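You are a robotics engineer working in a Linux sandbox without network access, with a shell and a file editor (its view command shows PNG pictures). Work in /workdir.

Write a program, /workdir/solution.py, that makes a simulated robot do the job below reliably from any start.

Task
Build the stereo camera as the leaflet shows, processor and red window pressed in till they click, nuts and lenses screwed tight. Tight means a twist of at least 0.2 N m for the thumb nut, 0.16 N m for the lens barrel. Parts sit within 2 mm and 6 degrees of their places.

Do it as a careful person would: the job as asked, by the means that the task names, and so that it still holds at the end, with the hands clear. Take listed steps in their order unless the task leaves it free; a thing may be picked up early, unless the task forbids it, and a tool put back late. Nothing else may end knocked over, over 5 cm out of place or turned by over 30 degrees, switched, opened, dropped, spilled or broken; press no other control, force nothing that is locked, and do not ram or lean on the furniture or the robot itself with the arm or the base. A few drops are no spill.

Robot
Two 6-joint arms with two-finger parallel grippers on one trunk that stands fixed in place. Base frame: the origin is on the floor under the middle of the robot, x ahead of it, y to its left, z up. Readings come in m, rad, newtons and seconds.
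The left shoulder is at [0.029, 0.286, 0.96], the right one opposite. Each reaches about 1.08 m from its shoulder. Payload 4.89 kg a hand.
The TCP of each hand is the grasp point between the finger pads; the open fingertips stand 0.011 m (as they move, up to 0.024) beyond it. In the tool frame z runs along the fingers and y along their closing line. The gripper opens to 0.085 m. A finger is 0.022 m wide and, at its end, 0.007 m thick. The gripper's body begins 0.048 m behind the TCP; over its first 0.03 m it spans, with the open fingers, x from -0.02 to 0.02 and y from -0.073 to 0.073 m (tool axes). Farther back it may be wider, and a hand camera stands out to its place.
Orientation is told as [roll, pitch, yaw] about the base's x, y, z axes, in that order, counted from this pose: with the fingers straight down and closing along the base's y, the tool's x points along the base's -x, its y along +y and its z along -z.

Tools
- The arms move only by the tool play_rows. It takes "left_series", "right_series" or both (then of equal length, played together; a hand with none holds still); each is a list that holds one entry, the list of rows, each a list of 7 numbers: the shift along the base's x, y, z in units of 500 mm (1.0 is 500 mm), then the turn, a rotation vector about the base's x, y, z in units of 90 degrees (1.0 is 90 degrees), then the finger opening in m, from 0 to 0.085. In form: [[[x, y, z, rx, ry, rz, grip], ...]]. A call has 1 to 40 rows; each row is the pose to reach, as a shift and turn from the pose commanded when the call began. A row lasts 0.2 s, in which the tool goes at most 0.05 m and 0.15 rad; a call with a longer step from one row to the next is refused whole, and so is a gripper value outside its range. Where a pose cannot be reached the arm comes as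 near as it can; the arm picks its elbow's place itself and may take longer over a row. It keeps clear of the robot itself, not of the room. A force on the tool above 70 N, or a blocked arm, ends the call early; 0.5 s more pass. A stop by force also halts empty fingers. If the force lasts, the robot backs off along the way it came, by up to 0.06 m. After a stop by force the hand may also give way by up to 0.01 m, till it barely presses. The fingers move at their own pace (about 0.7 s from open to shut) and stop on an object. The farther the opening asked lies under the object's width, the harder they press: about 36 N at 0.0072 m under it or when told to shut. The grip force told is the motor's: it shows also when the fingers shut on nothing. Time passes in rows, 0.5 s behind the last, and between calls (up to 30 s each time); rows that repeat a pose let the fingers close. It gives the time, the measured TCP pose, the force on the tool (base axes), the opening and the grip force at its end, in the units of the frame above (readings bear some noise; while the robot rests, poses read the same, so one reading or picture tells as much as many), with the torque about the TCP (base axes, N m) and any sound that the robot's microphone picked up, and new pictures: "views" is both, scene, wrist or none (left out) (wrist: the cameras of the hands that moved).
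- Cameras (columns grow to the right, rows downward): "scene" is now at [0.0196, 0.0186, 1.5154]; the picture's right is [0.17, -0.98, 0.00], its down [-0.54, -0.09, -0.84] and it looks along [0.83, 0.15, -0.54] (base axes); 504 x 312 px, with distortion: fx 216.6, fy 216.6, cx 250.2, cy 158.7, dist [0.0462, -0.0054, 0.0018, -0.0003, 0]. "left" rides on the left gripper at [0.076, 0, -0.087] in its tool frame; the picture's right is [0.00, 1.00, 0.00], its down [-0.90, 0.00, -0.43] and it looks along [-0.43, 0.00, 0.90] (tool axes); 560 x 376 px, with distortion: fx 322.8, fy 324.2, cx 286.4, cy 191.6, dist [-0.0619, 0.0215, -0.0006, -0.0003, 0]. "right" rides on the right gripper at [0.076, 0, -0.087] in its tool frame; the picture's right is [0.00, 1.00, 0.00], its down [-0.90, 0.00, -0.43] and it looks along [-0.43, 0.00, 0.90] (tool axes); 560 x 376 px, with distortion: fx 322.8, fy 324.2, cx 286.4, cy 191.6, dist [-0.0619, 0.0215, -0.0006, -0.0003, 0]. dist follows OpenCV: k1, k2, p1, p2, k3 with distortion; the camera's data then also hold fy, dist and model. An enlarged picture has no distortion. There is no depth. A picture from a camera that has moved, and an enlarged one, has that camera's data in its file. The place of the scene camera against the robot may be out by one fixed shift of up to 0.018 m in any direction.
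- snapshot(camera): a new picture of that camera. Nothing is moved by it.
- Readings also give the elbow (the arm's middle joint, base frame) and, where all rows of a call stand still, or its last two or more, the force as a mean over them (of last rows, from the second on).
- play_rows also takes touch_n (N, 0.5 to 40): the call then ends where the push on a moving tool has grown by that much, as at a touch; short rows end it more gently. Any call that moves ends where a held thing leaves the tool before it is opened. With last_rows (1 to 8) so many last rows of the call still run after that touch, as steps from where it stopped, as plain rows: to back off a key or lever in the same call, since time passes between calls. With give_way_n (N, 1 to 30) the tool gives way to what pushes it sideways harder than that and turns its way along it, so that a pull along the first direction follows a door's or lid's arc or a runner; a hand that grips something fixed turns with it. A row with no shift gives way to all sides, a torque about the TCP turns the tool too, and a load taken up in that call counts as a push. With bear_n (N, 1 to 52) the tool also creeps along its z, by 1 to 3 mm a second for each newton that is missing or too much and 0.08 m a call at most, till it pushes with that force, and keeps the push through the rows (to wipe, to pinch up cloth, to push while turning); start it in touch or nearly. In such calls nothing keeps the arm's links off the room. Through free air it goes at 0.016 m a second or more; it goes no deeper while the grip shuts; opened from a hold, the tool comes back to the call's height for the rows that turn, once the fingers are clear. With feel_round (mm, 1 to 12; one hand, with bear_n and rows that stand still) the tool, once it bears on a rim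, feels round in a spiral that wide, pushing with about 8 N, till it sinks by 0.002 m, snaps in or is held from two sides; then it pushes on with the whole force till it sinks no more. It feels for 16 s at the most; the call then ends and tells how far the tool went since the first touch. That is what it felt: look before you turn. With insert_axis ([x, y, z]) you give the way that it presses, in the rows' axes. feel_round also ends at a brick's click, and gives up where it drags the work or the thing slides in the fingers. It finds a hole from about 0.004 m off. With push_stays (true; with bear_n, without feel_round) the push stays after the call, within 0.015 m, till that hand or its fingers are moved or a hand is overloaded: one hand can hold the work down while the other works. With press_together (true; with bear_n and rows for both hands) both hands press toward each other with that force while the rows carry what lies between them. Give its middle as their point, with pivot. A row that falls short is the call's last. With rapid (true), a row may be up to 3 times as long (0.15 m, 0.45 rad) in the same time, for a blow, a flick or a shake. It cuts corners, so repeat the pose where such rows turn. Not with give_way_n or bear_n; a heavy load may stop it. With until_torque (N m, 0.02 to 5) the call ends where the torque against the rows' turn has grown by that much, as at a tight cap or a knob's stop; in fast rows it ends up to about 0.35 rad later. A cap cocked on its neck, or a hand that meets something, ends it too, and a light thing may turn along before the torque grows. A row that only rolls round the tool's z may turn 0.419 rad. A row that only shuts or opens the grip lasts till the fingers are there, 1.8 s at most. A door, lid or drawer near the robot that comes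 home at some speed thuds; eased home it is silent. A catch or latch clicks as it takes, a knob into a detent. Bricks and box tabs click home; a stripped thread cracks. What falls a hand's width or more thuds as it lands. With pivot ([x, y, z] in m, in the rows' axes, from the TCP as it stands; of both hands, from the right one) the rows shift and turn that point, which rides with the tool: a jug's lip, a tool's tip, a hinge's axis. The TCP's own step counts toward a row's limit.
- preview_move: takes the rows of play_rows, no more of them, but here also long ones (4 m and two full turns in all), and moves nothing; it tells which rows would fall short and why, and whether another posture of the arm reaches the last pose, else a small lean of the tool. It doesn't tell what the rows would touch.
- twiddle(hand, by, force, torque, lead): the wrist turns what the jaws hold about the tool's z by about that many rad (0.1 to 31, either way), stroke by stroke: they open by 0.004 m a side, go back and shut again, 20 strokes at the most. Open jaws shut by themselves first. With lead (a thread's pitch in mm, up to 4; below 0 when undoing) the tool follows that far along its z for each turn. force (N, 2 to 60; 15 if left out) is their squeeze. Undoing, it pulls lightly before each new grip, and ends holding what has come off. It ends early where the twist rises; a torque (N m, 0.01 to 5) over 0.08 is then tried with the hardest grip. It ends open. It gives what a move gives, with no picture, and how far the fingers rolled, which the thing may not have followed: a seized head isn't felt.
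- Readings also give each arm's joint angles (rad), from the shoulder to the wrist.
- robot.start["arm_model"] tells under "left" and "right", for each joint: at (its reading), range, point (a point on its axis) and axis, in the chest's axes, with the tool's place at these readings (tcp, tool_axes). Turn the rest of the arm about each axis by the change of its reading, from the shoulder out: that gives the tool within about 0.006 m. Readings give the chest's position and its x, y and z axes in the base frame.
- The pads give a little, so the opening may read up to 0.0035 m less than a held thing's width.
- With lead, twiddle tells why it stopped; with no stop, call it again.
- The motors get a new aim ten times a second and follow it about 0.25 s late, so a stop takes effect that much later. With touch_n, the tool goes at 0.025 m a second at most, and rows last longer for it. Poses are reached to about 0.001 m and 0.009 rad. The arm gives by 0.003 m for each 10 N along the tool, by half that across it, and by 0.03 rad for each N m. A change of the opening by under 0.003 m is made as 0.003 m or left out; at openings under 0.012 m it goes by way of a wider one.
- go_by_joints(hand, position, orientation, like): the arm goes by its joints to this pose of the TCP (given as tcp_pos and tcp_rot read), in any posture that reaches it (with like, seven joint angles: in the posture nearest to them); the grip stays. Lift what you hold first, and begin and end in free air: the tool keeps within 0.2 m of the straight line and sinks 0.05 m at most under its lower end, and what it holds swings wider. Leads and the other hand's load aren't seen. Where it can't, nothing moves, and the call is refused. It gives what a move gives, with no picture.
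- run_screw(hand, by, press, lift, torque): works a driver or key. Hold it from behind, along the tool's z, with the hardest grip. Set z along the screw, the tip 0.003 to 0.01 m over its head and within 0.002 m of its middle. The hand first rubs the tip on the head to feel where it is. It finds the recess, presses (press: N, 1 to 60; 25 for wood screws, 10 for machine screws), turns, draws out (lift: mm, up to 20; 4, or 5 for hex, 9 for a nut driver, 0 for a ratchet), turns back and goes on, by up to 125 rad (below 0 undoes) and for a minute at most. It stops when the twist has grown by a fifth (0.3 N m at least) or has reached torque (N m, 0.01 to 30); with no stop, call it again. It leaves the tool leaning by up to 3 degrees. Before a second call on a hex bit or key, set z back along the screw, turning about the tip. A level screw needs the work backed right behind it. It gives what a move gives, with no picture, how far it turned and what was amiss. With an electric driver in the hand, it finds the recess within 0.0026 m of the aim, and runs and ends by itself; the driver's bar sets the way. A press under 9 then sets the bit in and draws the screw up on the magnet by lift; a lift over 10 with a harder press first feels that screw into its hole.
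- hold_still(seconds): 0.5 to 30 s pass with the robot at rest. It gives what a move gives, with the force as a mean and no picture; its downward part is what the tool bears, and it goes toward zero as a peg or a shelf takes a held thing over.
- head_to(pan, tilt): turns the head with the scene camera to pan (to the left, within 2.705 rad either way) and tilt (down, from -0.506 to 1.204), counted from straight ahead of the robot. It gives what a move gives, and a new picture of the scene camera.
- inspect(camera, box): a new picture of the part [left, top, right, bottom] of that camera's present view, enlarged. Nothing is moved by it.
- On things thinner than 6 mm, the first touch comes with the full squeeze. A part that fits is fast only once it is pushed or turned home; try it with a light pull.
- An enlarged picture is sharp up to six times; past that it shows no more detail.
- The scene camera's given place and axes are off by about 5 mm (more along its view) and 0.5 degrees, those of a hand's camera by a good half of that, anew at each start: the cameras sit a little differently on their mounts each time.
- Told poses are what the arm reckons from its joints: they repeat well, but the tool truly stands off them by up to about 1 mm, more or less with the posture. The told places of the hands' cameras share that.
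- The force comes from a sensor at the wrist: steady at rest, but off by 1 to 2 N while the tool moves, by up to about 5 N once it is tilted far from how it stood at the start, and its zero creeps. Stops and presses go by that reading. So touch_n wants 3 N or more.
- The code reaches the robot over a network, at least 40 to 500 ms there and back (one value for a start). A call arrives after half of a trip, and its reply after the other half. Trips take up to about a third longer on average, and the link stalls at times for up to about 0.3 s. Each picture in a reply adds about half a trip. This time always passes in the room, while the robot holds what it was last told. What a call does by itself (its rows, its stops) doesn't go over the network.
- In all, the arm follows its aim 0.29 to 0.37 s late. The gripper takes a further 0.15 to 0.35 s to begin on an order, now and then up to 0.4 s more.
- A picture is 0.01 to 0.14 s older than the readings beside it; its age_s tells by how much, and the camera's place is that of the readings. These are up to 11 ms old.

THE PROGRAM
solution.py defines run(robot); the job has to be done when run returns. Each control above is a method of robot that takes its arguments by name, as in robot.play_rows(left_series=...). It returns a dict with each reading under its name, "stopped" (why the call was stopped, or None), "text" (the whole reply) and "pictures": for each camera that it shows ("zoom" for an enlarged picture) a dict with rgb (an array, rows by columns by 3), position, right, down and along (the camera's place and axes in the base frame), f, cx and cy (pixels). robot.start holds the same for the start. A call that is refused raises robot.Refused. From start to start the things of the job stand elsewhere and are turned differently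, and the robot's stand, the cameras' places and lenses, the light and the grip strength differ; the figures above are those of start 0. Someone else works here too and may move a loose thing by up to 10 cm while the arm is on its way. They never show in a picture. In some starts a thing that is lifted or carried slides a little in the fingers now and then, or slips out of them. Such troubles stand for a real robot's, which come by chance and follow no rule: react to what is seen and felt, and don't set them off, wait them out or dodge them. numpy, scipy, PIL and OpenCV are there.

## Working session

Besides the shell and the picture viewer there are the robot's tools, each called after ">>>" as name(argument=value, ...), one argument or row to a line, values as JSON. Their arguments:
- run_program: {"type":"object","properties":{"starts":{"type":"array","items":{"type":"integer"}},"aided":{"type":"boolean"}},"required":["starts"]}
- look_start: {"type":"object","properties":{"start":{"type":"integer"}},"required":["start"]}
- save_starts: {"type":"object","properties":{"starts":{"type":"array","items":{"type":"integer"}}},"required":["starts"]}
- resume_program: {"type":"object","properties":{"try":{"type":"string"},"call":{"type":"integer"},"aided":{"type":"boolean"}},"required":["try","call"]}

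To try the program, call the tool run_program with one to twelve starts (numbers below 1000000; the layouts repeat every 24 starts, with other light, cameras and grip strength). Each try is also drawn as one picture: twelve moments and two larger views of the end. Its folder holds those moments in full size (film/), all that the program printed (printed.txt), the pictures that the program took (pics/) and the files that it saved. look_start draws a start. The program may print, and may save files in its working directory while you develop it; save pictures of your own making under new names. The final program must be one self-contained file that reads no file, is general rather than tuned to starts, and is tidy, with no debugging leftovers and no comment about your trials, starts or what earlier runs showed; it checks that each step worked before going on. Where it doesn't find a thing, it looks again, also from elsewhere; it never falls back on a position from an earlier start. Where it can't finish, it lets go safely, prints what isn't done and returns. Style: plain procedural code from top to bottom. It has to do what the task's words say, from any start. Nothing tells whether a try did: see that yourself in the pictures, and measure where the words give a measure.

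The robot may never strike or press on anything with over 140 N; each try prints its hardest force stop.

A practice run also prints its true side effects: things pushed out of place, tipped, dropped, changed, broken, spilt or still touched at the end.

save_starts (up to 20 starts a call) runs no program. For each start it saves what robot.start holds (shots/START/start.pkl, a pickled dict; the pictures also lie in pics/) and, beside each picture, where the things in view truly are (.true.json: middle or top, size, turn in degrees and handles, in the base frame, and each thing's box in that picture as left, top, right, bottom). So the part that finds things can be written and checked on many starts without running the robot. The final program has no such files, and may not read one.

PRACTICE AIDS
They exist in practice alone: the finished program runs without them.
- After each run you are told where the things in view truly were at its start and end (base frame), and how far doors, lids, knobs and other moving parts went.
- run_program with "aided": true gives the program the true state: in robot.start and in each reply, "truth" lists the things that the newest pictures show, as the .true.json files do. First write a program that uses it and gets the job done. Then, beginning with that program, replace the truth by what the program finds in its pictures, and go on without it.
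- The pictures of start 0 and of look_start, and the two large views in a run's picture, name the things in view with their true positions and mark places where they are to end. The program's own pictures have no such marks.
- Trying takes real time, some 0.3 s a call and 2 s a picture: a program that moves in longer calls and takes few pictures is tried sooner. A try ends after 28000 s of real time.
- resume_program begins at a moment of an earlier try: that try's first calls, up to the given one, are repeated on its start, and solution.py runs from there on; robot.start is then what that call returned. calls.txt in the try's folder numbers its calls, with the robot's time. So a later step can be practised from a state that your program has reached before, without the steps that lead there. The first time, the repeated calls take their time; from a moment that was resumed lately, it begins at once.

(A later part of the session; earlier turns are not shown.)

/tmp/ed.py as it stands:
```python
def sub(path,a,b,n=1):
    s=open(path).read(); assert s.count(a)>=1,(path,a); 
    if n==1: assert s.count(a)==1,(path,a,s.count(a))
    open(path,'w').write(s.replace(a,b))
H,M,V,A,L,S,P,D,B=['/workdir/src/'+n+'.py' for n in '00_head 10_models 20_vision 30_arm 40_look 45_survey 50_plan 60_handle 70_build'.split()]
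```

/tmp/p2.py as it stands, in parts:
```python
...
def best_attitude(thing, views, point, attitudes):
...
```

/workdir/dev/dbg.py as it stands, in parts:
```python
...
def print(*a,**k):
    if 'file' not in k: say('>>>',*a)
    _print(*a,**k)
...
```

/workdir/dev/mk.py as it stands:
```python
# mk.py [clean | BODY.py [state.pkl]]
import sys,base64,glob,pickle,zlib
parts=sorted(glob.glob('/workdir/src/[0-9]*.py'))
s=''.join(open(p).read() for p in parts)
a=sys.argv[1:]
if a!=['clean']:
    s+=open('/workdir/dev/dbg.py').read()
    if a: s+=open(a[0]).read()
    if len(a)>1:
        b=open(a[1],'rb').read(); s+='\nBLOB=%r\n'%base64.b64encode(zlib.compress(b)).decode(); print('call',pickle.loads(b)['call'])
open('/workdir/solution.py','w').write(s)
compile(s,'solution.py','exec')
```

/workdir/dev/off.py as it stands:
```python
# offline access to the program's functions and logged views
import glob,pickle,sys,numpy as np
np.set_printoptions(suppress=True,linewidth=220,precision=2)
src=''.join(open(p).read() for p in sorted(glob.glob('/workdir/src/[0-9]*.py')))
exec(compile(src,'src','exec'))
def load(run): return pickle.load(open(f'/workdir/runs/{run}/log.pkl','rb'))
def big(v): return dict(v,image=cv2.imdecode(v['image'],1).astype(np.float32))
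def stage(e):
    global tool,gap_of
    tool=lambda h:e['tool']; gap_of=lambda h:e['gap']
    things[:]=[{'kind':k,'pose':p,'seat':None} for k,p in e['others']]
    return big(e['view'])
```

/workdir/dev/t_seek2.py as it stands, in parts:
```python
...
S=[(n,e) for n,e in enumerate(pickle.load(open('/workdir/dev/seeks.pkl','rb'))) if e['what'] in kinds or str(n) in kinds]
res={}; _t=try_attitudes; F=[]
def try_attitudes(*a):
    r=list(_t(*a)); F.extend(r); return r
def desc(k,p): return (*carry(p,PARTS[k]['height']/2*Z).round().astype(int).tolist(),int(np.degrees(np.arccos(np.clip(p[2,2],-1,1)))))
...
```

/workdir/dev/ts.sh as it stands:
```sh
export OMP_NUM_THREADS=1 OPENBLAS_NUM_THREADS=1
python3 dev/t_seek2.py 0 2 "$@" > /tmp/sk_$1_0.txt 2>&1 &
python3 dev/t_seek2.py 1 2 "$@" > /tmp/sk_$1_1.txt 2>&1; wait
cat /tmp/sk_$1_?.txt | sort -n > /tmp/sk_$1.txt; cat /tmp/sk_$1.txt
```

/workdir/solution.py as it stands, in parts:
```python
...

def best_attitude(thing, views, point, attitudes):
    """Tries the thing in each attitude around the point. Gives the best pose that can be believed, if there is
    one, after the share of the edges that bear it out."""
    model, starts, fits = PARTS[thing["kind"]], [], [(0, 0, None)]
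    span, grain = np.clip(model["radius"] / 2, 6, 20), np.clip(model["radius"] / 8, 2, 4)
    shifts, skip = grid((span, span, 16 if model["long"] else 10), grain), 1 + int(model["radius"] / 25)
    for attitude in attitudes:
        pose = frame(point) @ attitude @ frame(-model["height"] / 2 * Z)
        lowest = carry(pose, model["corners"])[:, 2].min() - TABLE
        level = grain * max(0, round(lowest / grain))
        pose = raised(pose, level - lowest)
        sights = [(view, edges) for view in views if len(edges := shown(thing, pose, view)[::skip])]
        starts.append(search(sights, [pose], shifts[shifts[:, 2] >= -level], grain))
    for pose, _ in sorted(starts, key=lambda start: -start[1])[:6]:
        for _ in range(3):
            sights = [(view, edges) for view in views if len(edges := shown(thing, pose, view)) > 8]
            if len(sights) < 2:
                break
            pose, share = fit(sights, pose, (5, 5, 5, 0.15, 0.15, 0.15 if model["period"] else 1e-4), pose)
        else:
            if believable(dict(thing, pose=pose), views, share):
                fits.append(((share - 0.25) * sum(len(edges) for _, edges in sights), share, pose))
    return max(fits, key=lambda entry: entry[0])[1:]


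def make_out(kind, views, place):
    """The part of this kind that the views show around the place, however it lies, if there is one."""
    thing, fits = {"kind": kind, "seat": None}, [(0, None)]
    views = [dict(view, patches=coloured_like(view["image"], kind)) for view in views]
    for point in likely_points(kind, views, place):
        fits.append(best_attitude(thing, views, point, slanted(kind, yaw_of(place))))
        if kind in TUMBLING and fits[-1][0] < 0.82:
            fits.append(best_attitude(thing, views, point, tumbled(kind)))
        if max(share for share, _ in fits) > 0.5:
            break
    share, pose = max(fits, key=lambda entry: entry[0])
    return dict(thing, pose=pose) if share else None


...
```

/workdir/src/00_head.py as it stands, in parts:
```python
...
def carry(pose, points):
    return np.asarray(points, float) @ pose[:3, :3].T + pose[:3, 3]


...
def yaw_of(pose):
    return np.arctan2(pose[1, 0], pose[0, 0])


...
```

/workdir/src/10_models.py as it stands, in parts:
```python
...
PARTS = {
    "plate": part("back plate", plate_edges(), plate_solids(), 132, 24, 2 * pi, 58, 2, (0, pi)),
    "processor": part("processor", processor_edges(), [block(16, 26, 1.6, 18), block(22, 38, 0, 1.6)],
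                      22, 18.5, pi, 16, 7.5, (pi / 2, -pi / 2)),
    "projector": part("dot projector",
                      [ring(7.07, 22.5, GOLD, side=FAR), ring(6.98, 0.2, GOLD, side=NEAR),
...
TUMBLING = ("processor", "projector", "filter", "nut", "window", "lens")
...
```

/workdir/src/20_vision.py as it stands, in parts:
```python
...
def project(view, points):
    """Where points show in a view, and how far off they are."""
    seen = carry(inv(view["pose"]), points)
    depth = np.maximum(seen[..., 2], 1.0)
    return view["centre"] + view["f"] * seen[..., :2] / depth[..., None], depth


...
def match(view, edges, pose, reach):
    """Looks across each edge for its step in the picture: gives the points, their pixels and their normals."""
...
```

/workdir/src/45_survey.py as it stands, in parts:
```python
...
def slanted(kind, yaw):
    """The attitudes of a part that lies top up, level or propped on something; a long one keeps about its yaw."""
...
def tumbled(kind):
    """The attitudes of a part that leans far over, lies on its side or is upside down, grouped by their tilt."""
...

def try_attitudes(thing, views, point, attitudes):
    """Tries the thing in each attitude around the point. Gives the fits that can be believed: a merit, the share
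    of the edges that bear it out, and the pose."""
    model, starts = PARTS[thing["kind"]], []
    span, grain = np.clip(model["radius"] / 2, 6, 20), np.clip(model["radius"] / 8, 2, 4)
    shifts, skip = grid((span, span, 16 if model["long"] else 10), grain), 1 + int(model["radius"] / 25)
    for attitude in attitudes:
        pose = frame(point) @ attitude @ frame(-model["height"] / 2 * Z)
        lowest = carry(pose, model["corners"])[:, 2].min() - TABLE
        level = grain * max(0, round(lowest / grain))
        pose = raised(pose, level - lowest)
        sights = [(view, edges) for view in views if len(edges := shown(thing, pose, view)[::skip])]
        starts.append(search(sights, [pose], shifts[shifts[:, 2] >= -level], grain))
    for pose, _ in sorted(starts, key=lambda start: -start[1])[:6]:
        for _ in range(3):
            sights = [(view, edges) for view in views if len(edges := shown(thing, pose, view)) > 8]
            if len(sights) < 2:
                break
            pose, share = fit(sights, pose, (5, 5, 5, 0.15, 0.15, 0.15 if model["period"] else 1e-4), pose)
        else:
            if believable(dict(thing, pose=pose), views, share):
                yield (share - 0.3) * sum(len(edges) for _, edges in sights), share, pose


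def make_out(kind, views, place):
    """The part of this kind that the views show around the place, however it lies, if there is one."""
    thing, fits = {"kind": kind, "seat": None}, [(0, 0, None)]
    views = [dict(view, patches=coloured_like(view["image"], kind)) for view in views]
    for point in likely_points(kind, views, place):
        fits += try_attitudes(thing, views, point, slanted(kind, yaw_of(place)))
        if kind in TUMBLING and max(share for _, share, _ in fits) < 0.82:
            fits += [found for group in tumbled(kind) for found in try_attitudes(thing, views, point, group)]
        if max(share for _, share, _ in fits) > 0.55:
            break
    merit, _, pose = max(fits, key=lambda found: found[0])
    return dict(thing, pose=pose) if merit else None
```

```bash
cd /workdir; grep -c " ok " /tmp/sk_p3.txt; grep -v " ok " /tmp/sk_p3.txt | cut -c1-160; echo; python3 - <<'EOF'
import re
for l in open('/tmp/sk_p3.txt'):
    m=re.match(r'\s*(\d+) ok\s+(\w+) (\d+) ([\d.]+) \((.*?)\)\s*(?:rival (\d+) ([\d.]+)\((.*?)\))?',l)
    if m and (m[6] and int(m[6])>0.5*int(m[3]) or float(m[4])<0.5): print(l.strip()[:150])
EOF
grep " lens " /tmp/sk_p3.txt | cut -c1-120 | head -32
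```

```text
159
 33 BAD projector 111 0.71 (860, 259, 751, 179) [(860, 260, 752, 0)] rival 84 0.82(860, 260, 751, 0) 7s
 38 BAD filter 151 0.98 (720, 340, 745, 0) [(720, 339, 747, 180)]  2s
 83 BAD projector 93 0.64 (701, 181, 752, 179) [(700, 181, 752, 0)] rival 71 0.75(701, 182, 752, 1) 7s
 88 BAD projector 81 0.60 (721, -239, 752, 178) [(721, -239, 752, 0)] rival 65 0.71(721, -239, 752, 1) 7s
 93 BAD processor 161 0.94 (718, 246, 756, 0) [(717, 246, 749, 0)] rival 98 0.70(717, 248, 753, 16) 3s
 95 BAD processor 137 0.78 (700, 160, 756, 2) [(700, 160, 749, 0)] rival 130 0.54(700, 160, 756, 99) 11s
114  ?  projector 95 0.65 (740, 160, 751, 179) [(740, 160, 752, 0)] rival 75 0.77(740, 160, 752, 0) 8s
122  ?  nut 207 0.65 (889, 252, 745, 178) [(807, 218, 754, 88)] rival 38 0.40(890, 251, 748, 38) 9s
123  ?  nut 215 0.66 (889, 253, 744, 178) [(803, 224, 759, 90)] rival 51 0.43(891, 251, 748, 53) 10s
127  ?  nut 54 0.40 (865, 218, 750, 60) [(860, 217, 753, 77)]  53s
139 BAD cover  None [(807, 252, 769, 14)]  13s
141 BAD cover  None [(805, 256, 770, 15)]  13s
153 BAD board  None [(865, -88, 754, 17)]  25s

2 ok  processor 122 0.72 (759, 326, 750, 5)  rival 79 0.42(760, 323, 762, 44) 14s
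5 ok  window 86 0.48 (781, 97, 751, 86)  rival 53 0.41(782, 95, 751, 89) 9s
7 ok  lens 205 0.58 (737, 92, 756, 88)  rival 131 0.47(736, 93, 756, 87) 14s
8 ok  lens 165 0.53 (737, 92, 756, 88)  rival 100 0.43(736, 92, 756, 87) 70s
9 ok  lens 232 0.61 (737, 92, 756, 88)  rival 163 0.50(736, 93, 756, 86) 14s
10 ok  lens 213 0.59 (737, 92, 756, 88)  rival 121 0.46(736, 93, 755, 86) 13s
11 ok  lens 215 0.59 (737, 92, 757, 88)  rival 157 0.49(736, 93, 757, 86) 13s
16 ok  projector 63 0.49 (745, 56, 747, 90)  rival 56 0.48(746, 56, 746, 93) 7s
21 ok  nut 148 0.56 (800, 338, 752, 90)  rival 127 0.52(800, 343, 752, 92) 11s
26 ok  lens 147 0.47 (785, 511, 756, 178)   58s
30 ok  processor 108 0.73 (775, 241, 765, 11)  rival 59 0.57(776, 240, 762, 20) 12s
36 ok  filter 109 0.63 (841, 115, 748, 93)  rival 93 0.62(841, 115, 747, 88) 8s
37 ok  filter 127 0.70 (715, 261, 748, 93)  rival 120 0.67(715, 261, 748, 93) 8s
41 ok  nut 80 0.45 (741, -101, 752, 85)  rival 36 0.36(744, -101, 750, 171) 44s
50 ok  nut 115 0.49 (700, -262, 751, 90)   11s
60 ok  projector 90 0.57 (833, -136, 747, 87)  rival 67 0.52(833, -137, 747, 92) 8s
74 ok  lens 101 0.61 (748, -195, 755, 1)  rival 61 0.37(748, -194, 759, 178) 12s
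82 ok  projector 65 0.51 (668, -125, 744, 85)  rival 61 0.49(667, -126, 746, 89) 7s
84 ok  lens 149 0.75 (878, 184, 757, 1)  rival 109 0.43(877, 184, 762, 179) 13s
85 ok  projector 95 0.60 (731, -6, 747, 86)  rival 92 0.59(730, -7, 747, 85) 6s
87 ok  projector 115 0.67 (780, -299, 747, 87)  rival 93 0.60(780, -299, 747, 85) 7s
90 ok  lens 164 0.79 (880, -80, 755, 0)  rival 93 0.41(880, -80, 760, 179) 13s
105 ok  lens 88 0.64 (823, 4, 795, 0)  rival 63 0.38(823, 4, 800, 178) 17s
113 ok  projector 78 0.55 (625, 88, 746, 87)  rival 62 0.50(625, 88, 746, 85) 7s
125 ok  nut 133 0.53 (713, 237, 750, 90)  rival 75 0.43(712, 242, 750, 88) 49s
  7 ok  lens 205 0.58 (737, 92, 756, 88)  rival 131 0.47(736, 93, 756, 87) 14s
  8 ok  lens 165 0.53 (737, 92, 756, 88)  rival 100 0.43(736, 92, 756, 87) 70s
  9 ok  lens 232 0.61 (737, 92, 756, 88)  rival 163 0.50(736, 93, 756, 86) 14s
 10 ok  lens 213 0.59 (737, 92, 756, 88)  rival 121 0.46(736, 93, 755, 86) 13s
 11 ok  lens 215 0.59 (737, 92, 757, 88)  rival 157 0.49(736, 93, 757, 86) 13s
 26 ok  lens 147 0.47 (785, 511, 756, 178)   58s
 27 ok  lens 234 0.61 (798, 402, 756, 88)   13s
 28 ok  lens 270 0.64 (798, 402, 755, 88)  rival 123 0.46(798, 400, 755, 88) 14s
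 29 ok  lens 140 0.74 (780, 499, 755, 0)  rival 64 0.37(780, 500, 760, 178) 15s
 43 ok  lens 196 0.54 (837, -169, 755, 89)   62s
 44 ok  lens 220 0.59 (740, -322, 755, 88)   12s
 45 ok  lens 264 0.63 (740, -322, 755, 88)   14s
 46 ok  lens 161 0.79 (660, -300, 755, 0)  rival 50 0.36(660, -300, 760, 179) 13s
 57 ok  lens 180 0.52 (838, -36, 754, 90)  rival 58 0.38(840, -36, 754, 88) 70s
 58 ok  lens 181 0.54 (680, -124, 755, 87)  rival 86 0.41(680, -123, 754, 89) 77s
 59 ok  lens 218 0.57 (680, -124, 755, 89)  rival 92 0.42(680, -123, 754, 89) 15s
 73 ok  lens 129 0.81 (805, 86, 794, 0)  rival 48 0.37(805, 87, 798, 178) 17s
 74 ok  lens 101 0.61 (748, -195, 755, 1)  rival 61 0.37(748, -194, 759, 178) 12s
 75 ok  lens 184 0.54 (680, -258, 754, 87)  rival 77 0.40(680, -256, 754, 89) 62s
 76 ok  lens 143 0.75 (719, 241, 755, 0)  rival 58 0.37(719, 241, 760, 178) 13s
 84 ok  lens 149 0.75 (878, 184, 757, 1)  rival 109 0.43(877, 184, 762, 179) 13s
 90 ok  lens 164 0.79 (880, -80, 755, 0)  rival 93 0.41(880, -80, 760, 179) 13s
 96 ok  lens 211 0.58 (827, -132, 755, 88)  rival 90 0.41(827, -132, 757, 86) 12s
 97 ok  lens 156 0.79 (720, 241, 756, 0)  rival 56 0.36(720, 242, 760, 178) 13s
 98 ok  lens 157 0.78 (719, -80, 756, 0)  rival 76 0.39(720, -80, 760, 177) 12s
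103 ok  lens 148 0.76 (774, 360, 755, 0)  rival 60 0.37(774, 360, 760, 179) 14s
104 ok  lens 106 0.68 (822, 10, 795, 0)  rival 53 0.37(822, 11, 800, 178) 17s
105 ok  lens 88 0.64 (823, 4, 795, 0)  rival 63 0.38(823, 4, 800, 178) 17s
106 ok  lens  None   46s
107 ok  lens 136 0.72 (719, 20, 755, 0)  rival 62 0.37(719, 20, 760, 179) 13s
108 ok  lens  None   44s
112 ok  lens 178 0.84 (646, 422, 756, 0)   1s
```

```bash
cd /workdir; cat > /tmp/e12.py <<'EOF'
exec(open('/tmp/ed.py').read())
sub(S,'''def try_attitudes(thing, views, point, attitudes):
    """Tries the thing in each attitude around the point. Gives the fits that can be believed: a merit, the share
    of the edges that bear it out, and the pose."""
    model, starts = PARTS[thing["kind"]], []
''','''def best_attitude(thing, views, point, attitudes):
    """Tries the thing in each attitude around the point. Gives the best pose that can be believed, if there is
    one, after the share of the edges that bear it out."""
    model, starts, fits = PARTS[thing["kind"]], [], [(0, 0, None)]
''')
sub(S,'''                yield (share - 0.3) * sum(len(edges) for _, edges in sights), share, pose
''','''                fits.append(((share - 0.25) * sum(len(edges) for _, edges in sights), share, pose))
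    return max(fits, key=lambda entry: entry[0])[1:]
''')
sub(S,'''[(0, 0, None)]
    views = [dict''','''[(0, None)]
    views = [dict''')
sub(S,'''        fits += try_attitudes(thing, views, point, slanted(kind, yaw_of(place)))
        if kind in TUMBLING and max(share for _, share, _ in fits) < 0.82:
            fits += [found for group in tumbled(kind) for found in try_attitudes(thing, views, point, group)]
        if max(share for _, share, _ in fits) > 0.55:
            break
    merit, _, pose = max(fits, key=lambda found: found[0])
    return dict(thing, pose=pose) if merit else None
''','''        fits.append(best_attitude(thing, views, point, slanted(kind, yaw_of(place))))
        if kind in TUMBLING and fits[-1][0] < 0.82:
            fits += [best_attitude(thing, views, point, group) for group in tumbled(kind)]
        if max(share for share, _ in fits) > 0.5:
            break
    share, pose = max(fits, key=lambda entry: entry[0])
    return dict(thing, pose=pose) if share else None
''')
EOF
python3 /tmp/e12.py
python3 - <<'EOF'
s=open('/workdir/dev/t_seek2.py').read()
s=s.replace('''_t=try_attitudes''','_t=best_attitude').replace('''def try_attitudes(*a):
    r=list(_t(*a)); F.extend(r); return r''','''def best_attitude(*a):
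    r=_t(*a)
    if r[0]: F.append((100*r[0],*r))
    return r''')
open('/workdir/dev/t_seek2.py','w').write(s)
EOF
cat > /tmp/vf.py <<'EOF'
exec(open('/workdir/dev/off.py').read())
S=pickle.load(open('/workdir/dev/seeks.pkl','rb')); rows=[]
for n,e in enumerate(S):
    if e['what']!='filter': continue
    print(n,e['run'],e['shot'],e['truth']); row=[]
    for v in e['views']:
        v=big(v); at=np.clip(project(v,carry(e['pose'],7*Z))[0].round().astype(int),36,np.array(v['image'].shape[1::-1])-36)
        row.append((255*(np.clip(cv2.resize(v['image'][at[1]-36:at[1]+36,at[0]-36:at[0]+36],None,fx=5,fy=5,interpolation=cv2.INTER_CUBIC),0,255)/255)**.8).astype(np.uint8))
    rows.append(np.hstack(row))
cv2.imwrite('/workdir/pics/m1.png',np.vstack(rows)[:,:,::-1])
EOF
python3 /tmp/vf.py; ls runs/037_start29/*filter*; grep "filter" runs/037_start29/printed.txt | cut -c1-200 | head
```

```text
36 037_start29 44 [('filter ce', 840, 115, 749, -41, 90)]
37 037_start29 48 [('filter ce', 715, 261, 749, 0, 90)]
38 037_start29 52 [('filter ce', 720, 339, 747, 165, 180)]
runs/037_start29/v000_blob_filter.jpg
runs/037_start29/v010_blob_filter.jpg
runs/037_start29/v040_filter.jpg
runs/037_start29/v041_filter.jpg
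runs/037_start29/v044_seek_filter.jpg
runs/037_start29/v045_seek_filter.jpg
runs/037_start29/v046_seek_filter.jpg
runs/037_start29/v048_seek_filter.jpg
runs/037_start29/v049_seek_filter.jpg
runs/037_start29/v050_seek_filter.jpg
runs/037_start29/v051_blob_filter.jpg
runs/037_start29/v052_seek_filter.jpg
runs/037_start29/v053_seek_filter.jpg
runs/037_start29/v054_seek_filter.jpg
filter recovered
```

View /workdir/pics/m1.png

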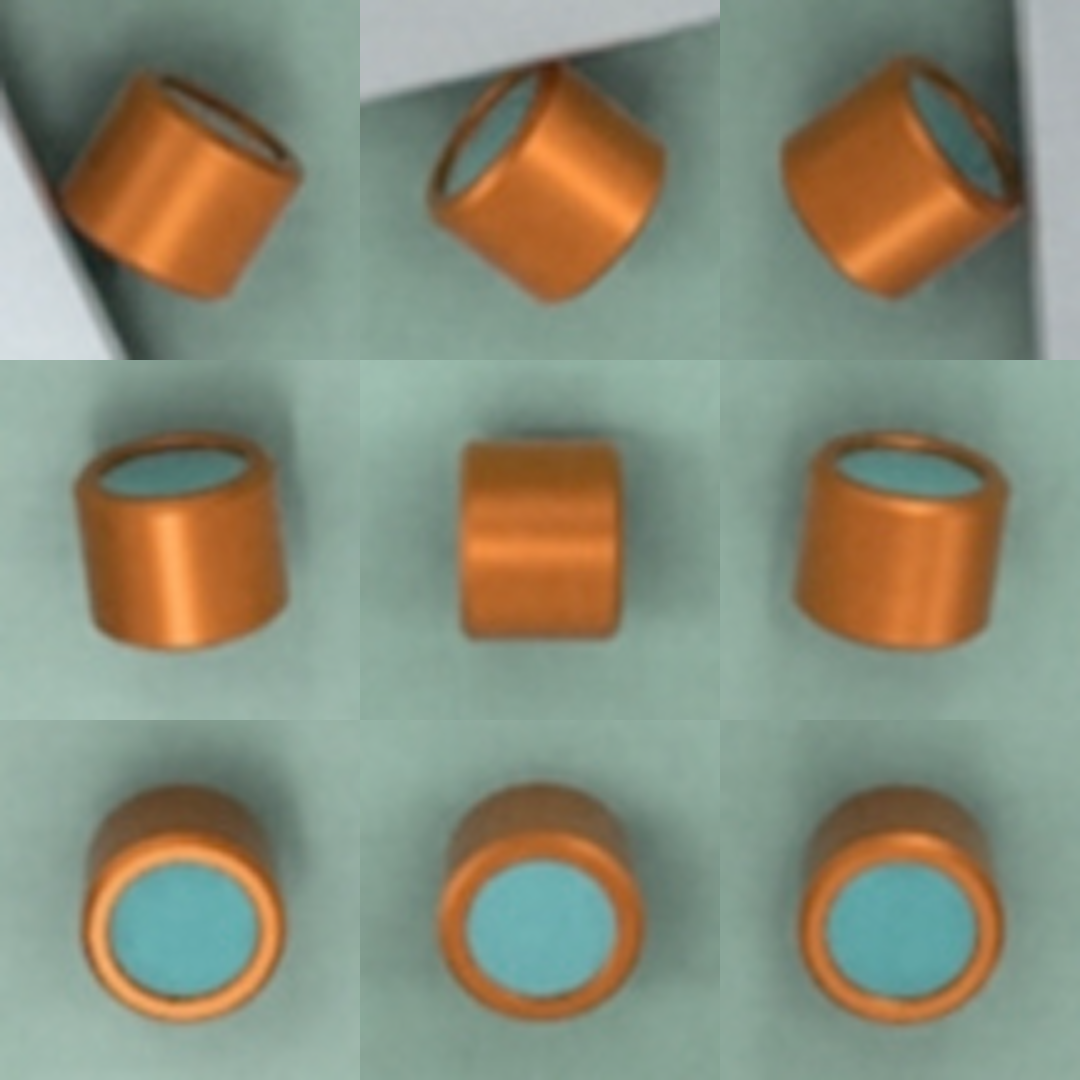

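```bash
cd /workdir; python3 dev/mk.py; (nohup bash dev/ts.sh p4 > /dev/null 2>&1 &); awk 'length>120{print FILENAME": "FNR}' src/*.py
```

```text
(no output)
```

>>> run_program(
  starts=[155,156,157,158,159,160,161,162,163,164,165,166],
)

```text
start 155: the program ran to its end; ended at 1195 s after 654 calls; force stops 0; side effects: none; picture: runs/058_start155/film.png
truly, at the start (base frame, m): back plate middle [0.817, 0.009, 0.752], turned 95.0 degrees; sensor board middle [0.648, 0.089, 0.747], turned 161.0 degrees; filter cell middle [0.633, 0.245, 0.747], turned 123.0 degrees; sensor board middle [0.807, -0.234, 0.747], turned 165.0 degrees; filter cell middle [0.639, -0.308, 0.747], turned 171.0 degrees; dot projector middle [0.637, -0.382, 0.752], turned -58.0 degrees; front cover middle [0.916, -0.102, 0.757], turned -89.0 degrees; processor module middle [0.718, 0.299, 0.749], turned -140.0 degrees; thumb nut middle [0.773, 0.249, 0.747], turned -78.0 degrees; thumb nut middle [0.743, -0.067, 0.747], turned 20.0 degrees; projector window middle [1.013, -0.118, 0.748], turned -94.0 degrees; lens barrel middle [0.855, 0.217, 0.756], turned 178.0 degrees; lens barrel middle [0.788, -0.433, 0.756], turned 107.0 degrees
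truly, at the end (base frame, m): back plate middle [0.818, 0.009, 0.752], turned 92.0 degrees; filter cell middle [0.82, -0.046, 0.768], turned 179.0 degrees; front cover middle [0.819, 0.01, 0.767], turned 92.0 degrees; thumb nut middle [0.815, 0.122, 0.762], turned -159.0 degrees; thumb nut middle [0.822, -0.104, 0.762], turned -8.0 degrees; projector window middle [0.818, 0.028, 0.786], turned -31.0 degrees; lens barrel middle [0.817, 0.065, 0.796], turned 172.0 degrees; lens barrel middle [0.821, -0.045, 0.796], turned 144.0 degrees; wooden sleeve middle [0.815, 0.645, 0.808], turned -90.0 degrees
Setback: the sensor board slipped out of the fingers
Setback: the filter cell is not where it was
The stereo camera is built.

start 156: the program ran to its end; ended at 1210 s after 621 calls; force stops 0; side effects: none; picture: runs/058_start156/film.png
truly, at the start (base frame, m): back plate middle [0.772, 0.184, 0.752], turned 55.0 degrees; sensor board middle [0.708, 0.447, 0.747], turned -69.0 degrees; sensor board middle [0.792, -0.132, 0.747], turned 114.0 degrees; filter cell middle [0.615, 0.359, 0.747], turned 68.0 degrees; dot projector middle [0.754, -0.063, 0.752], turned 2.0 degrees; front cover middle [0.929, 0.207, 0.757], turned 94.0 degrees; processor module middle [0.662, 0.372, 0.749], turned 142.0 degrees; thumb nut middle [0.633, 0.282, 0.747], turned 151.0 degrees; thumb nut middle [0.932, -0.071, 0.747], turned 140.0 degrees; projector window middle [1.006, -0.147, 0.748], turned -109.0 degrees; lens barrel middle [0.771, 0.365, 0.756], turned -55.0 degrees; lens barrel middle [0.852, 0.013, 0.756], turned 126.0 degrees
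truly, at the end (base frame, m): back plate middle [0.77, 0.182, 0.752], turned 53.0 degrees; front cover middle [0.771, 0.183, 0.767], turned 53.0 degrees; thumb nut middle [0.838, 0.273, 0.762], turned 154.0 degrees; thumb nut middle [0.703, 0.092, 0.762], turned 146.0 degrees; projector window middle [0.782, 0.197, 0.786], turned -37.0 degrees; lens barrel middle [0.804, 0.227, 0.796], turned -57.0 degrees; lens barrel middle [0.738, 0.138, 0.796], turned 142.0 degrees
Setback: the red window is not where it was
The stereo camera is built.

start 157: the program ran to its end; ended at 1427 s after 703 calls; force stops 0; side effects: none; picture: runs/058_start157/film.png
truly, at the start (base frame, m): back plate middle [0.814, 0.065, 0.752], turned -86.0 degrees; sensor board middle [0.795, 0.325, 0.747], turned -179.0 degrees; filter cell middle [0.763, 0.422, 0.747], turned 75.0 degrees; sensor board middle [0.707, -0.21, 0.747], turned -63.0 degrees; filter cell middle [0.81, -0.131, 0.747], turned 50.0 degrees; dot projector middle [0.927, -0.261, 0.752], turned -89.0 degrees; front cover middle [0.916, 0.139, 0.757], turned -83.0 degrees; processor module middle [0.711, 0.105, 0.749], turned 108.0 degrees; thumb nut middle [0.759, 0.247, 0.747], turned -145.0 degrees; thumb nut middle [0.887, -0.046, 0.747], turned 20.0 degrees; projector window middle [0.992, -0.18, 0.748], turned 108.0 degrees; lens barrel middle [0.976, -0.101, 0.756], turned 164.0 degrees; lens barrel middle [0.866, -0.279, 0.756], turned -127.0 degrees
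truly, at the end (base frame, m): back plate middle [0.82, 0.064, 0.752], turned -95.0 degrees; front cover middle [0.819, 0.064, 0.767], turned -95.0 degrees; thumb nut middle [0.809, -0.048, 0.762], turned 176.0 degrees; thumb nut middle [0.83, 0.177, 0.762], turned -149.0 degrees; projector window middle [0.818, 0.046, 0.786], turned 163.0 degrees; lens barrel middle [0.824, 0.119, 0.796], turned 160.0 degrees; lens barrel middle [0.814, 0.01, 0.796], turned -113.0 degrees
Setback: the thumb nut has slid in the fingers
Setback: the thumb nut slipped out of the fingers
Setback: the thumb nut slipped out of the fingers
The stereo camera is built.

start 158: the program ran to its end; ended at 1212 s after 611 calls; force stops 0; side effects: none; picture: runs/058_start158/film.png
truly, at the start (base frame, m): back plate middle [0.862, 0.236, 0.752], turned 38.0 degrees; sensor board middle [1.043, 0.22, 0.747], turned 123.0 degrees; filter cell middle [0.655, 0.281, 0.747], turned -180.0 degrees; sensor board middle [0.687, 0.06, 0.747], turned 134.0 degrees; filter cell middle [0.717, 0.191, 0.747], turned -141.0 degrees; dot projector middle [0.546, 0.201, 0.752], turned 44.0 degrees; front cover middle [0.876, 0.079, 0.757], turned 33.0 degrees; processor module middle [0.902, 0.483, 0.749], turned -96.0 degrees; thumb nut middle [0.935, 0.397, 0.747], turned -179.0 degrees; thumb nut middle [0.763, -0.104, 0.747], turned 16.0 degrees; projector window middle [0.602, 0.158, 0.748], turned 64.0 degrees; lens barrel middle [0.808, 0.344, 0.756], turned 158.0 degrees; lens barrel middle [0.455, -0.073, 0.756], turned -145.0 degrees
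truly, at the end (base frame, m): back plate middle [0.82, 0.216, 0.752], turned 51.0 degrees; front cover middle [0.82, 0.216, 0.767], turned 51.0 degrees; thumb nut middle [0.891, 0.305, 0.762], turned 164.0 degrees; thumb nut middle [0.749, 0.128, 0.762], turned 51.0 degrees; projector window middle [0.831, 0.23, 0.786], turned 115.0 degrees; lens barrel middle [0.855, 0.259, 0.796], turned 152.0 degrees; lens barrel middle [0.785, 0.173, 0.796], turned -116.0 degrees
Setback: the lens barrel slipped out of the fingers
The stereo camera is built.

start 159: the program ran to its end; ended at 1545 s after 715 calls; force stops 0; side effects: none; picture: runs/058_start159/film.png
truly, at the start (base frame, m): back plate middle [0.89, -0.144, 0.752], turned -1.0 degrees; sensor board middle [0.823, 0.154, 0.747], turned 138.0 degrees; filter cell middle [0.7, 0.08, 0.747], turned -157.0 degrees; sensor board middle [0.78, 0.038, 0.747], turned 3.0 degrees; filter cell middle [0.818, -0.068, 0.747], turned -118.0 degrees; dot projector middle [0.776, -0.054, 0.752], turned 176.0 degrees; front cover middle [0.92, 0.209, 0.757], turned -84.0 degrees; processor module middle [0.717, 0.246, 0.749], turned 109.0 degrees; thumb nut middle [0.77, 0.375, 0.747], turned -65.0 degrees; thumb nut middle [0.695, -0.322, 0.747], turned -57.0 degrees; projector window middle [0.815, -0.253, 0.748], turned -135.0 degrees; lens barrel middle [0.807, 0.445, 0.756], turned -69.0 degrees; lens barrel middle [0.654, -0.155, 0.756], turned 73.0 degrees
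truly, at the end (base frame, m): back plate middle [0.761, -0.18, 0.752], turned 27.0 degrees; front cover middle [0.761, -0.18, 0.767], turned 27.0 degrees; thumb nut middle [0.66, -0.231, 0.762], turned -83.0 degrees; thumb nut middle [0.861, -0.129, 0.762], turned -66.0 degrees; projector window middle [0.777, -0.172, 0.786], turned -123.0 degrees; lens barrel middle [0.712, -0.205, 0.796], turned -107.0 degrees; lens barrel middle [0.81, -0.155, 0.796], turned 93.0 degrees
Setback: the processor slipped out of the fingers
Setback: the front cover has slid in the fingers
Setback: the lens barrel slipped out of the fingers
The stereo camera is built.

start 160: the program ran to its end; ended at 1281 s after 674 calls; force stops 0; side effects: none; picture: runs/058_start160/film.png
truly, at the start (base frame, m): back plate middle [0.835, 0.16, 0.752], turned -87.0 degrees; sensor board middle [0.999, 0.298, 0.747], turned -13.0 degrees; filter cell middle [0.633, 0.117, 0.747], turned -174.0 degrees; sensor board middle [0.755, 0.065, 0.747], turned -153.0 degrees; filter cell middle [0.736, -0.017, 0.747], turned 97.0 degrees; dot projector middle [0.702, 0.049, 0.752], turned -61.0 degrees; front cover middle [0.915, 0.145, 0.757], turned -90.0 degrees; processor module middle [0.815, 0.341, 0.749], turned -62.0 degrees; thumb nut middle [0.756, 0.128, 0.747], turned 68.0 degrees; thumb nut middle [0.648, -0.046, 0.747], turned 36.0 degrees; projector window middle [0.764, 0.195, 0.748], turned 78.0 degrees; lens barrel middle [0.979, 0.219, 0.756], turned 14.0 degrees; lens barrel middle [0.889, -0.157, 0.756], turned -138.0 degrees
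truly, at the end (base frame, m): back plate middle [0.831, 0.16, 0.752], turned -90.0 degrees; front cover middle [0.831, 0.16, 0.767], turned -90.0 degrees; thumb nut middle [0.83, 0.273, 0.762], turned 65.0 degrees; thumb nut middle [0.831, 0.047, 0.762], turned -21.0 degrees; projector window middle [0.831, 0.142, 0.786], turned 39.0 degrees; lens barrel middle [0.832, 0.105, 0.796], turned 6.0 degrees; lens barrel middle [0.831, 0.215, 0.796], turned -131.0 degrees
Setback: the sensor board has slid in the fingers
Setback: the filter cell slipped out of the fingers
Setback: the filter cell slipped out of the fingers
The stereo camera is built.

start 161: the program ran to its end; ended at 1393 s after 686 calls; force stops 0; side effects: none; picture: runs/058_start161/film.png
truly, at the start (base frame, m): back plate middle [0.764, 0.121, 0.752], turned -94.0 degrees; sensor board middle [0.96, 0.233, 0.747], turned 88.0 degrees; filter cell middle [0.689, 0.255, 0.747], turned 116.0 degrees; sensor board middle [0.684, -0.108, 0.747], turned 102.0 degrees; filter cell middle [0.85, -0.148, 0.747], turned 125.0 degrees; dot projector middle [0.767, -0.138, 0.752], turned -125.0 degrees; front cover middle [0.865, 0.162, 0.757], turned -97.0 degrees; processor module middle [0.763, 0.341, 0.749], turned 48.0 degrees; thumb nut middle [0.819, 0.361, 0.747], turned 3.0 degrees; projector window middle [0.803, -0.195, 0.748], turned -115.0 degrees; lens barrel middle [0.691, 0.346, 0.756], turned 30.0 degrees; lens barrel middle [0.658, 0.106, 0.756], turned -134.0 degrees
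truly, at the end (base frame, m): back plate middle [0.761, 0.123, 0.752], turned -105.0 degrees; front cover middle [0.761, 0.123, 0.767], turned -105.0 degrees; thumb nut middle [0.732, 0.014, 0.762], turned -96.0 degrees; thumb nut middle [0.79, 0.232, 0.762], turned 114.0 degrees; projector window middle [0.757, 0.106, 0.786], turned -70.0 degrees; lens barrel middle [0.775, 0.176, 0.796], turned 18.0 degrees; lens barrel middle [0.747, 0.07, 0.796], turned -141.0 degrees
Setback: the front cover has slid in the fingers
Setback: the thumb nut slipped out of the fingers
The stereo camera is built.

start 162: the program ran to its end; ended at 1322 s after 601 calls; force stops 0; side effects: none; picture: runs/058_start162/film.png
truly, at the start (base frame, m): back plate middle [0.806, 0.006, 0.752], turned 91.0 degrees; sensor board middle [0.667, 0.11, 0.747], turned 135.0 degrees; filter cell middle [0.856, 0.33, 0.747], turned 18.0 degrees; sensor board middle [0.854, -0.178, 0.747], turned -109.0 degrees; filter cell middle [0.841, -0.384, 0.747], turned -14.0 degrees; front cover middle [0.936, 0.093, 0.757], turned 64.0 degrees; processor module middle [0.715, 0.337, 0.749], turned -169.0 degrees; thumb nut middle [0.788, 0.184, 0.747], turned 92.0 degrees; thumb nut middle [0.735, -0.253, 0.747], turned -94.0 degrees; projector window middle [0.706, -0.44, 0.748], turned -26.0 degrees; lens barrel middle [0.713, 0.227, 0.756], turned -20.0 degrees; lens barrel middle [0.786, -0.256, 0.756], turned -180.0 degrees
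truly, at the end (base frame, m): back plate middle [0.806, 0.005, 0.752], turned 89.0 degrees; filter cell middle [0.805, -0.05, 0.768], turned 0.0 degrees; front cover middle [0.806, 0.005, 0.767], turned 89.0 degrees; thumb nut middle [0.809, 0.118, 0.762], turned 21.0 degrees; thumb nut middle [0.804, -0.108, 0.762], turned -113.0 degrees; projector window middle [0.807, 0.023, 0.786], turned 63.0 degrees; lens barrel middle [0.807, 0.06, 0.796], turned -30.0 degrees; lens barrel middle [0.805, -0.05, 0.796], turned -159.0 degrees; wooden sleeve middle [0.815, 0.645, 0.808], turned -90.0 degrees
The stereo camera is built.

start 163: the program ran to its end; ended at 1268 s after 709 calls; force stops 0; side effects: none; picture: runs/058_start163/film.png
truly, at the start (base frame, m): back plate middle [0.832, 0.088, 0.752], turned -89.0 degrees; sensor board middle [0.808, 0.283, 0.747], turned -163.0 degrees; filter cell middle [0.66, 0.17, 0.747], turned -178.0 degrees; sensor board middle [0.756, -0.246, 0.747], turned 143.0 degrees; filter cell middle [0.943, -0.094, 0.747], turned -163.0 degrees; dot projector middle [0.713, -0.042, 0.752], turned 166.0 degrees; front cover middle [0.932, 0.151, 0.757], turned -92.0 degrees; processor module middle [0.706, 0.393, 0.749], turned -142.0 degrees; thumb nut middle [0.685, 0.111, 0.747], turned 117.0 degrees; projector window middle [0.95, -0.211, 0.748], turned -119.0 degrees; lens barrel middle [0.646, 0.424, 0.756], turned 68.0 degrees; lens barrel middle [0.786, -0.099, 0.756], turned 10.0 degrees
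truly, at the end (base frame, m): back plate middle [0.831, 0.087, 0.752], turned -89.0 degrees; front cover middle [0.832, 0.088, 0.767], turned -89.0 degrees; thumb nut middle [0.829, 0.2, 0.762], turned -75.0 degrees; thumb nut middle [0.834, -0.026, 0.762], turned 128.0 degrees; projector window middle [0.832, 0.07, 0.786], turned -163.0 degrees; lens barrel middle [0.833, 0.033, 0.796], turned 55.0 degrees; lens barrel middle [0.831, 0.143, 0.796], turned 33.0 degrees
Setback: the sensor board has slid in the fingers
Setback: the sensor board slipped out of the fingers
Setback: the thumb nut slipped out of the fingers
Setback: the lens barrel slipped out of the fingers
The stereo camera is built.

start 164: the program ran to its end; ended at 1912 s after 1288 calls; force stops 0; side effects: none; picture: runs/058_start164/film.png
truly, at the start (base frame, m): back plate middle [0.784, -0.061, 0.752], turned 92.0 degrees; sensor board middle [0.671, -0.066, 0.747], turned -134.0 degrees; sensor board middle [0.835, -0.262, 0.747], turned 149.0 degrees; dot projector middle [0.812, -0.404, 0.752], turned 59.0 degrees; front cover middle [0.911, 0.07, 0.757], turned -92.0 degrees; processor module middle [0.713, 0.233, 0.749], turned 134.0 degrees; thumb nut middle [0.863, 0.39, 0.747], turned -162.0 degrees; thumb nut middle [0.661, -0.142, 0.747], turned 70.0 degrees; projector window middle [0.664, -0.212, 0.748], turned 59.0 degrees; lens barrel middle [0.682, 0.418, 0.756], turned 34.0 degrees; lens barrel middle [0.866, -0.118, 0.756], turned 51.0 degrees
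truly, at the end (base frame, m): back plate middle [0.784, -0.062, 0.752], turned 92.0 degrees; filter cell middle [0.786, -0.117, 0.768], turned -54.0 degrees; filter cell middle [0.781, -0.007, 0.768], turned -11.0 degrees; dot projector middle [0.783, -0.044, 0.762], turned 137.0 degrees; front cover middle [0.784, -0.062, 0.767], turned 93.0 degrees; processor module middle [0.785, -0.081, 0.762], turned 93.0 degrees; thumb nut middle [0.863, 0.39, 0.747], turned -162.0 degrees; thumb nut middle [0.779, 0.051, 0.762], turned 17.0 degrees; projector window middle [0.664, -0.212, 0.748], turned 59.0 degrees; lens barrel middle [0.682, 0.418, 0.756], turned 34.0 degrees; lens barrel middle [0.866, -0.118, 0.756], turned 51.0 degrees
Setback: no thumb nut is to be seen
Setback: no thumb nut is to be seen
Setback: no thumb nut is to be seen
Setback: no thumb nut is to be seen
Setback: no thumb nut is to be seen
Setback: no thumb nut is to be seen
Setback: no thumb nut is to be seen
Setback: no thumb nut is to be seen
Not done: thumb nut, red window, lens barrel, lens barrel

start 165: the program ran to its end; ended at 1296 s after 657 calls; force stops 0; side effects: none; picture: runs/058_start165/film.png
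truly, at the start (base frame, m): back plate middle [0.795, 0.045, 0.752], turned -90.0 degrees; sensor board middle [0.851, 0.24, 0.747], turned -21.0 degrees; filter cell middle [0.709, -0.063, 0.747], turned 110.0 degrees; sensor board middle [0.688, 0.03, 0.747], turned -179.0 degrees; filter cell middle [0.714, 0.185, 0.747], turned 158.0 degrees; dot projector middle [0.737, 0.083, 0.752], turned -47.0 degrees; front cover middle [0.925, -0.114, 0.757], turned -108.0 degrees; processor module middle [0.647, -0.042, 0.749], turned 89.0 degrees; thumb nut middle [0.841, 0.375, 0.747], turned 73.0 degrees; thumb nut middle [0.702, -0.161, 0.747], turned -133.0 degrees; projector window middle [0.74, -0.221, 0.748], turned -173.0 degrees; lens barrel middle [0.931, 0.06, 0.756], turned -151.0 degrees; lens barrel middle [0.732, -0.374, 0.756], turned 132.0 degrees
truly, at the end (base frame, m): back plate middle [0.789, 0.044, 0.752], turned -82.0 degrees; front cover middle [0.789, 0.044, 0.767], turned -82.0 degrees; thumb nut middle [0.774, 0.156, 0.762], turned 60.0 degrees; thumb nut middle [0.804, -0.068, 0.762], turned -105.0 degrees; projector window middle [0.792, 0.027, 0.786], turned -105.0 degrees; lens barrel middle [0.782, 0.099, 0.796], turned -138.0 degrees; lens barrel middle [0.796, -0.01, 0.796], turned 161.0 degrees
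Setback: the sensor board has slid in the fingers
Setback: the front cover has slid in the fingers
Setback: the lens barrel slipped out of the fingers
The stereo camera is built.

start 166: the program ran to its end; ended at 1441 s after 759 calls; force stops 0; side effects: none; picture: runs/058_start166/film.png
truly, at the start (base frame, m): back plate middle [0.795, 0.004, 0.752], turned -89.0 degrees; sensor board middle [0.74, 0.362, 0.747], turned 25.0 degrees; filter cell middle [0.733, 0.19, 0.747], turned 138.0 degrees; sensor board middle [0.891, -0.145, 0.747], turned 77.0 degrees; filter cell middle [0.647, 0.181, 0.747], turned 82.0 degrees; dot projector middle [0.885, -0.201, 0.752], turned -161.0 degrees; front cover middle [0.899, 0.062, 0.757], turned 86.0 degrees; processor module middle [0.822, 0.35, 0.749], turned -28.0 degrees; thumb nut middle [1.004, 0.087, 0.747], turned 22.0 degrees; thumb nut middle [0.975, -0.104, 0.747], turned -179.0 degrees; projector window middle [0.833, -0.359, 0.748], turned -168.0 degrees; lens barrel middle [0.724, 0.092, 0.756], turned -35.0 degrees; lens barrel middle [0.698, -0.132, 0.756], turned -149.0 degrees
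truly, at the end (base frame, m): back plate middle [0.792, 0.006, 0.752], turned -100.0 degrees; front cover middle [0.793, 0.006, 0.767], turned -100.0 degrees; thumb nut middle [0.812, 0.117, 0.762], turned -48.0 degrees; thumb nut middle [0.773, -0.106, 0.762], turned -165.0 degrees; projector window middle [0.789, -0.012, 0.786], turned -103.0 degrees; lens barrel middle [0.802, 0.06, 0.796], turned -45.0 degrees; lens barrel middle [0.783, -0.048, 0.796], turned -78.0 degrees; wooden sleeve middle [0.815, 0.645, 0.808], turned -90.0 degrees
Setback: the processor is not where it was
Setback: the filter cell slipped out of the fingers
Setback: the front cover has slid in the fingers
Setback: the thumb nut slipped out of the fingers
Setback: the lens barrel slipped out of the fingers
The stereo camera is built.
```

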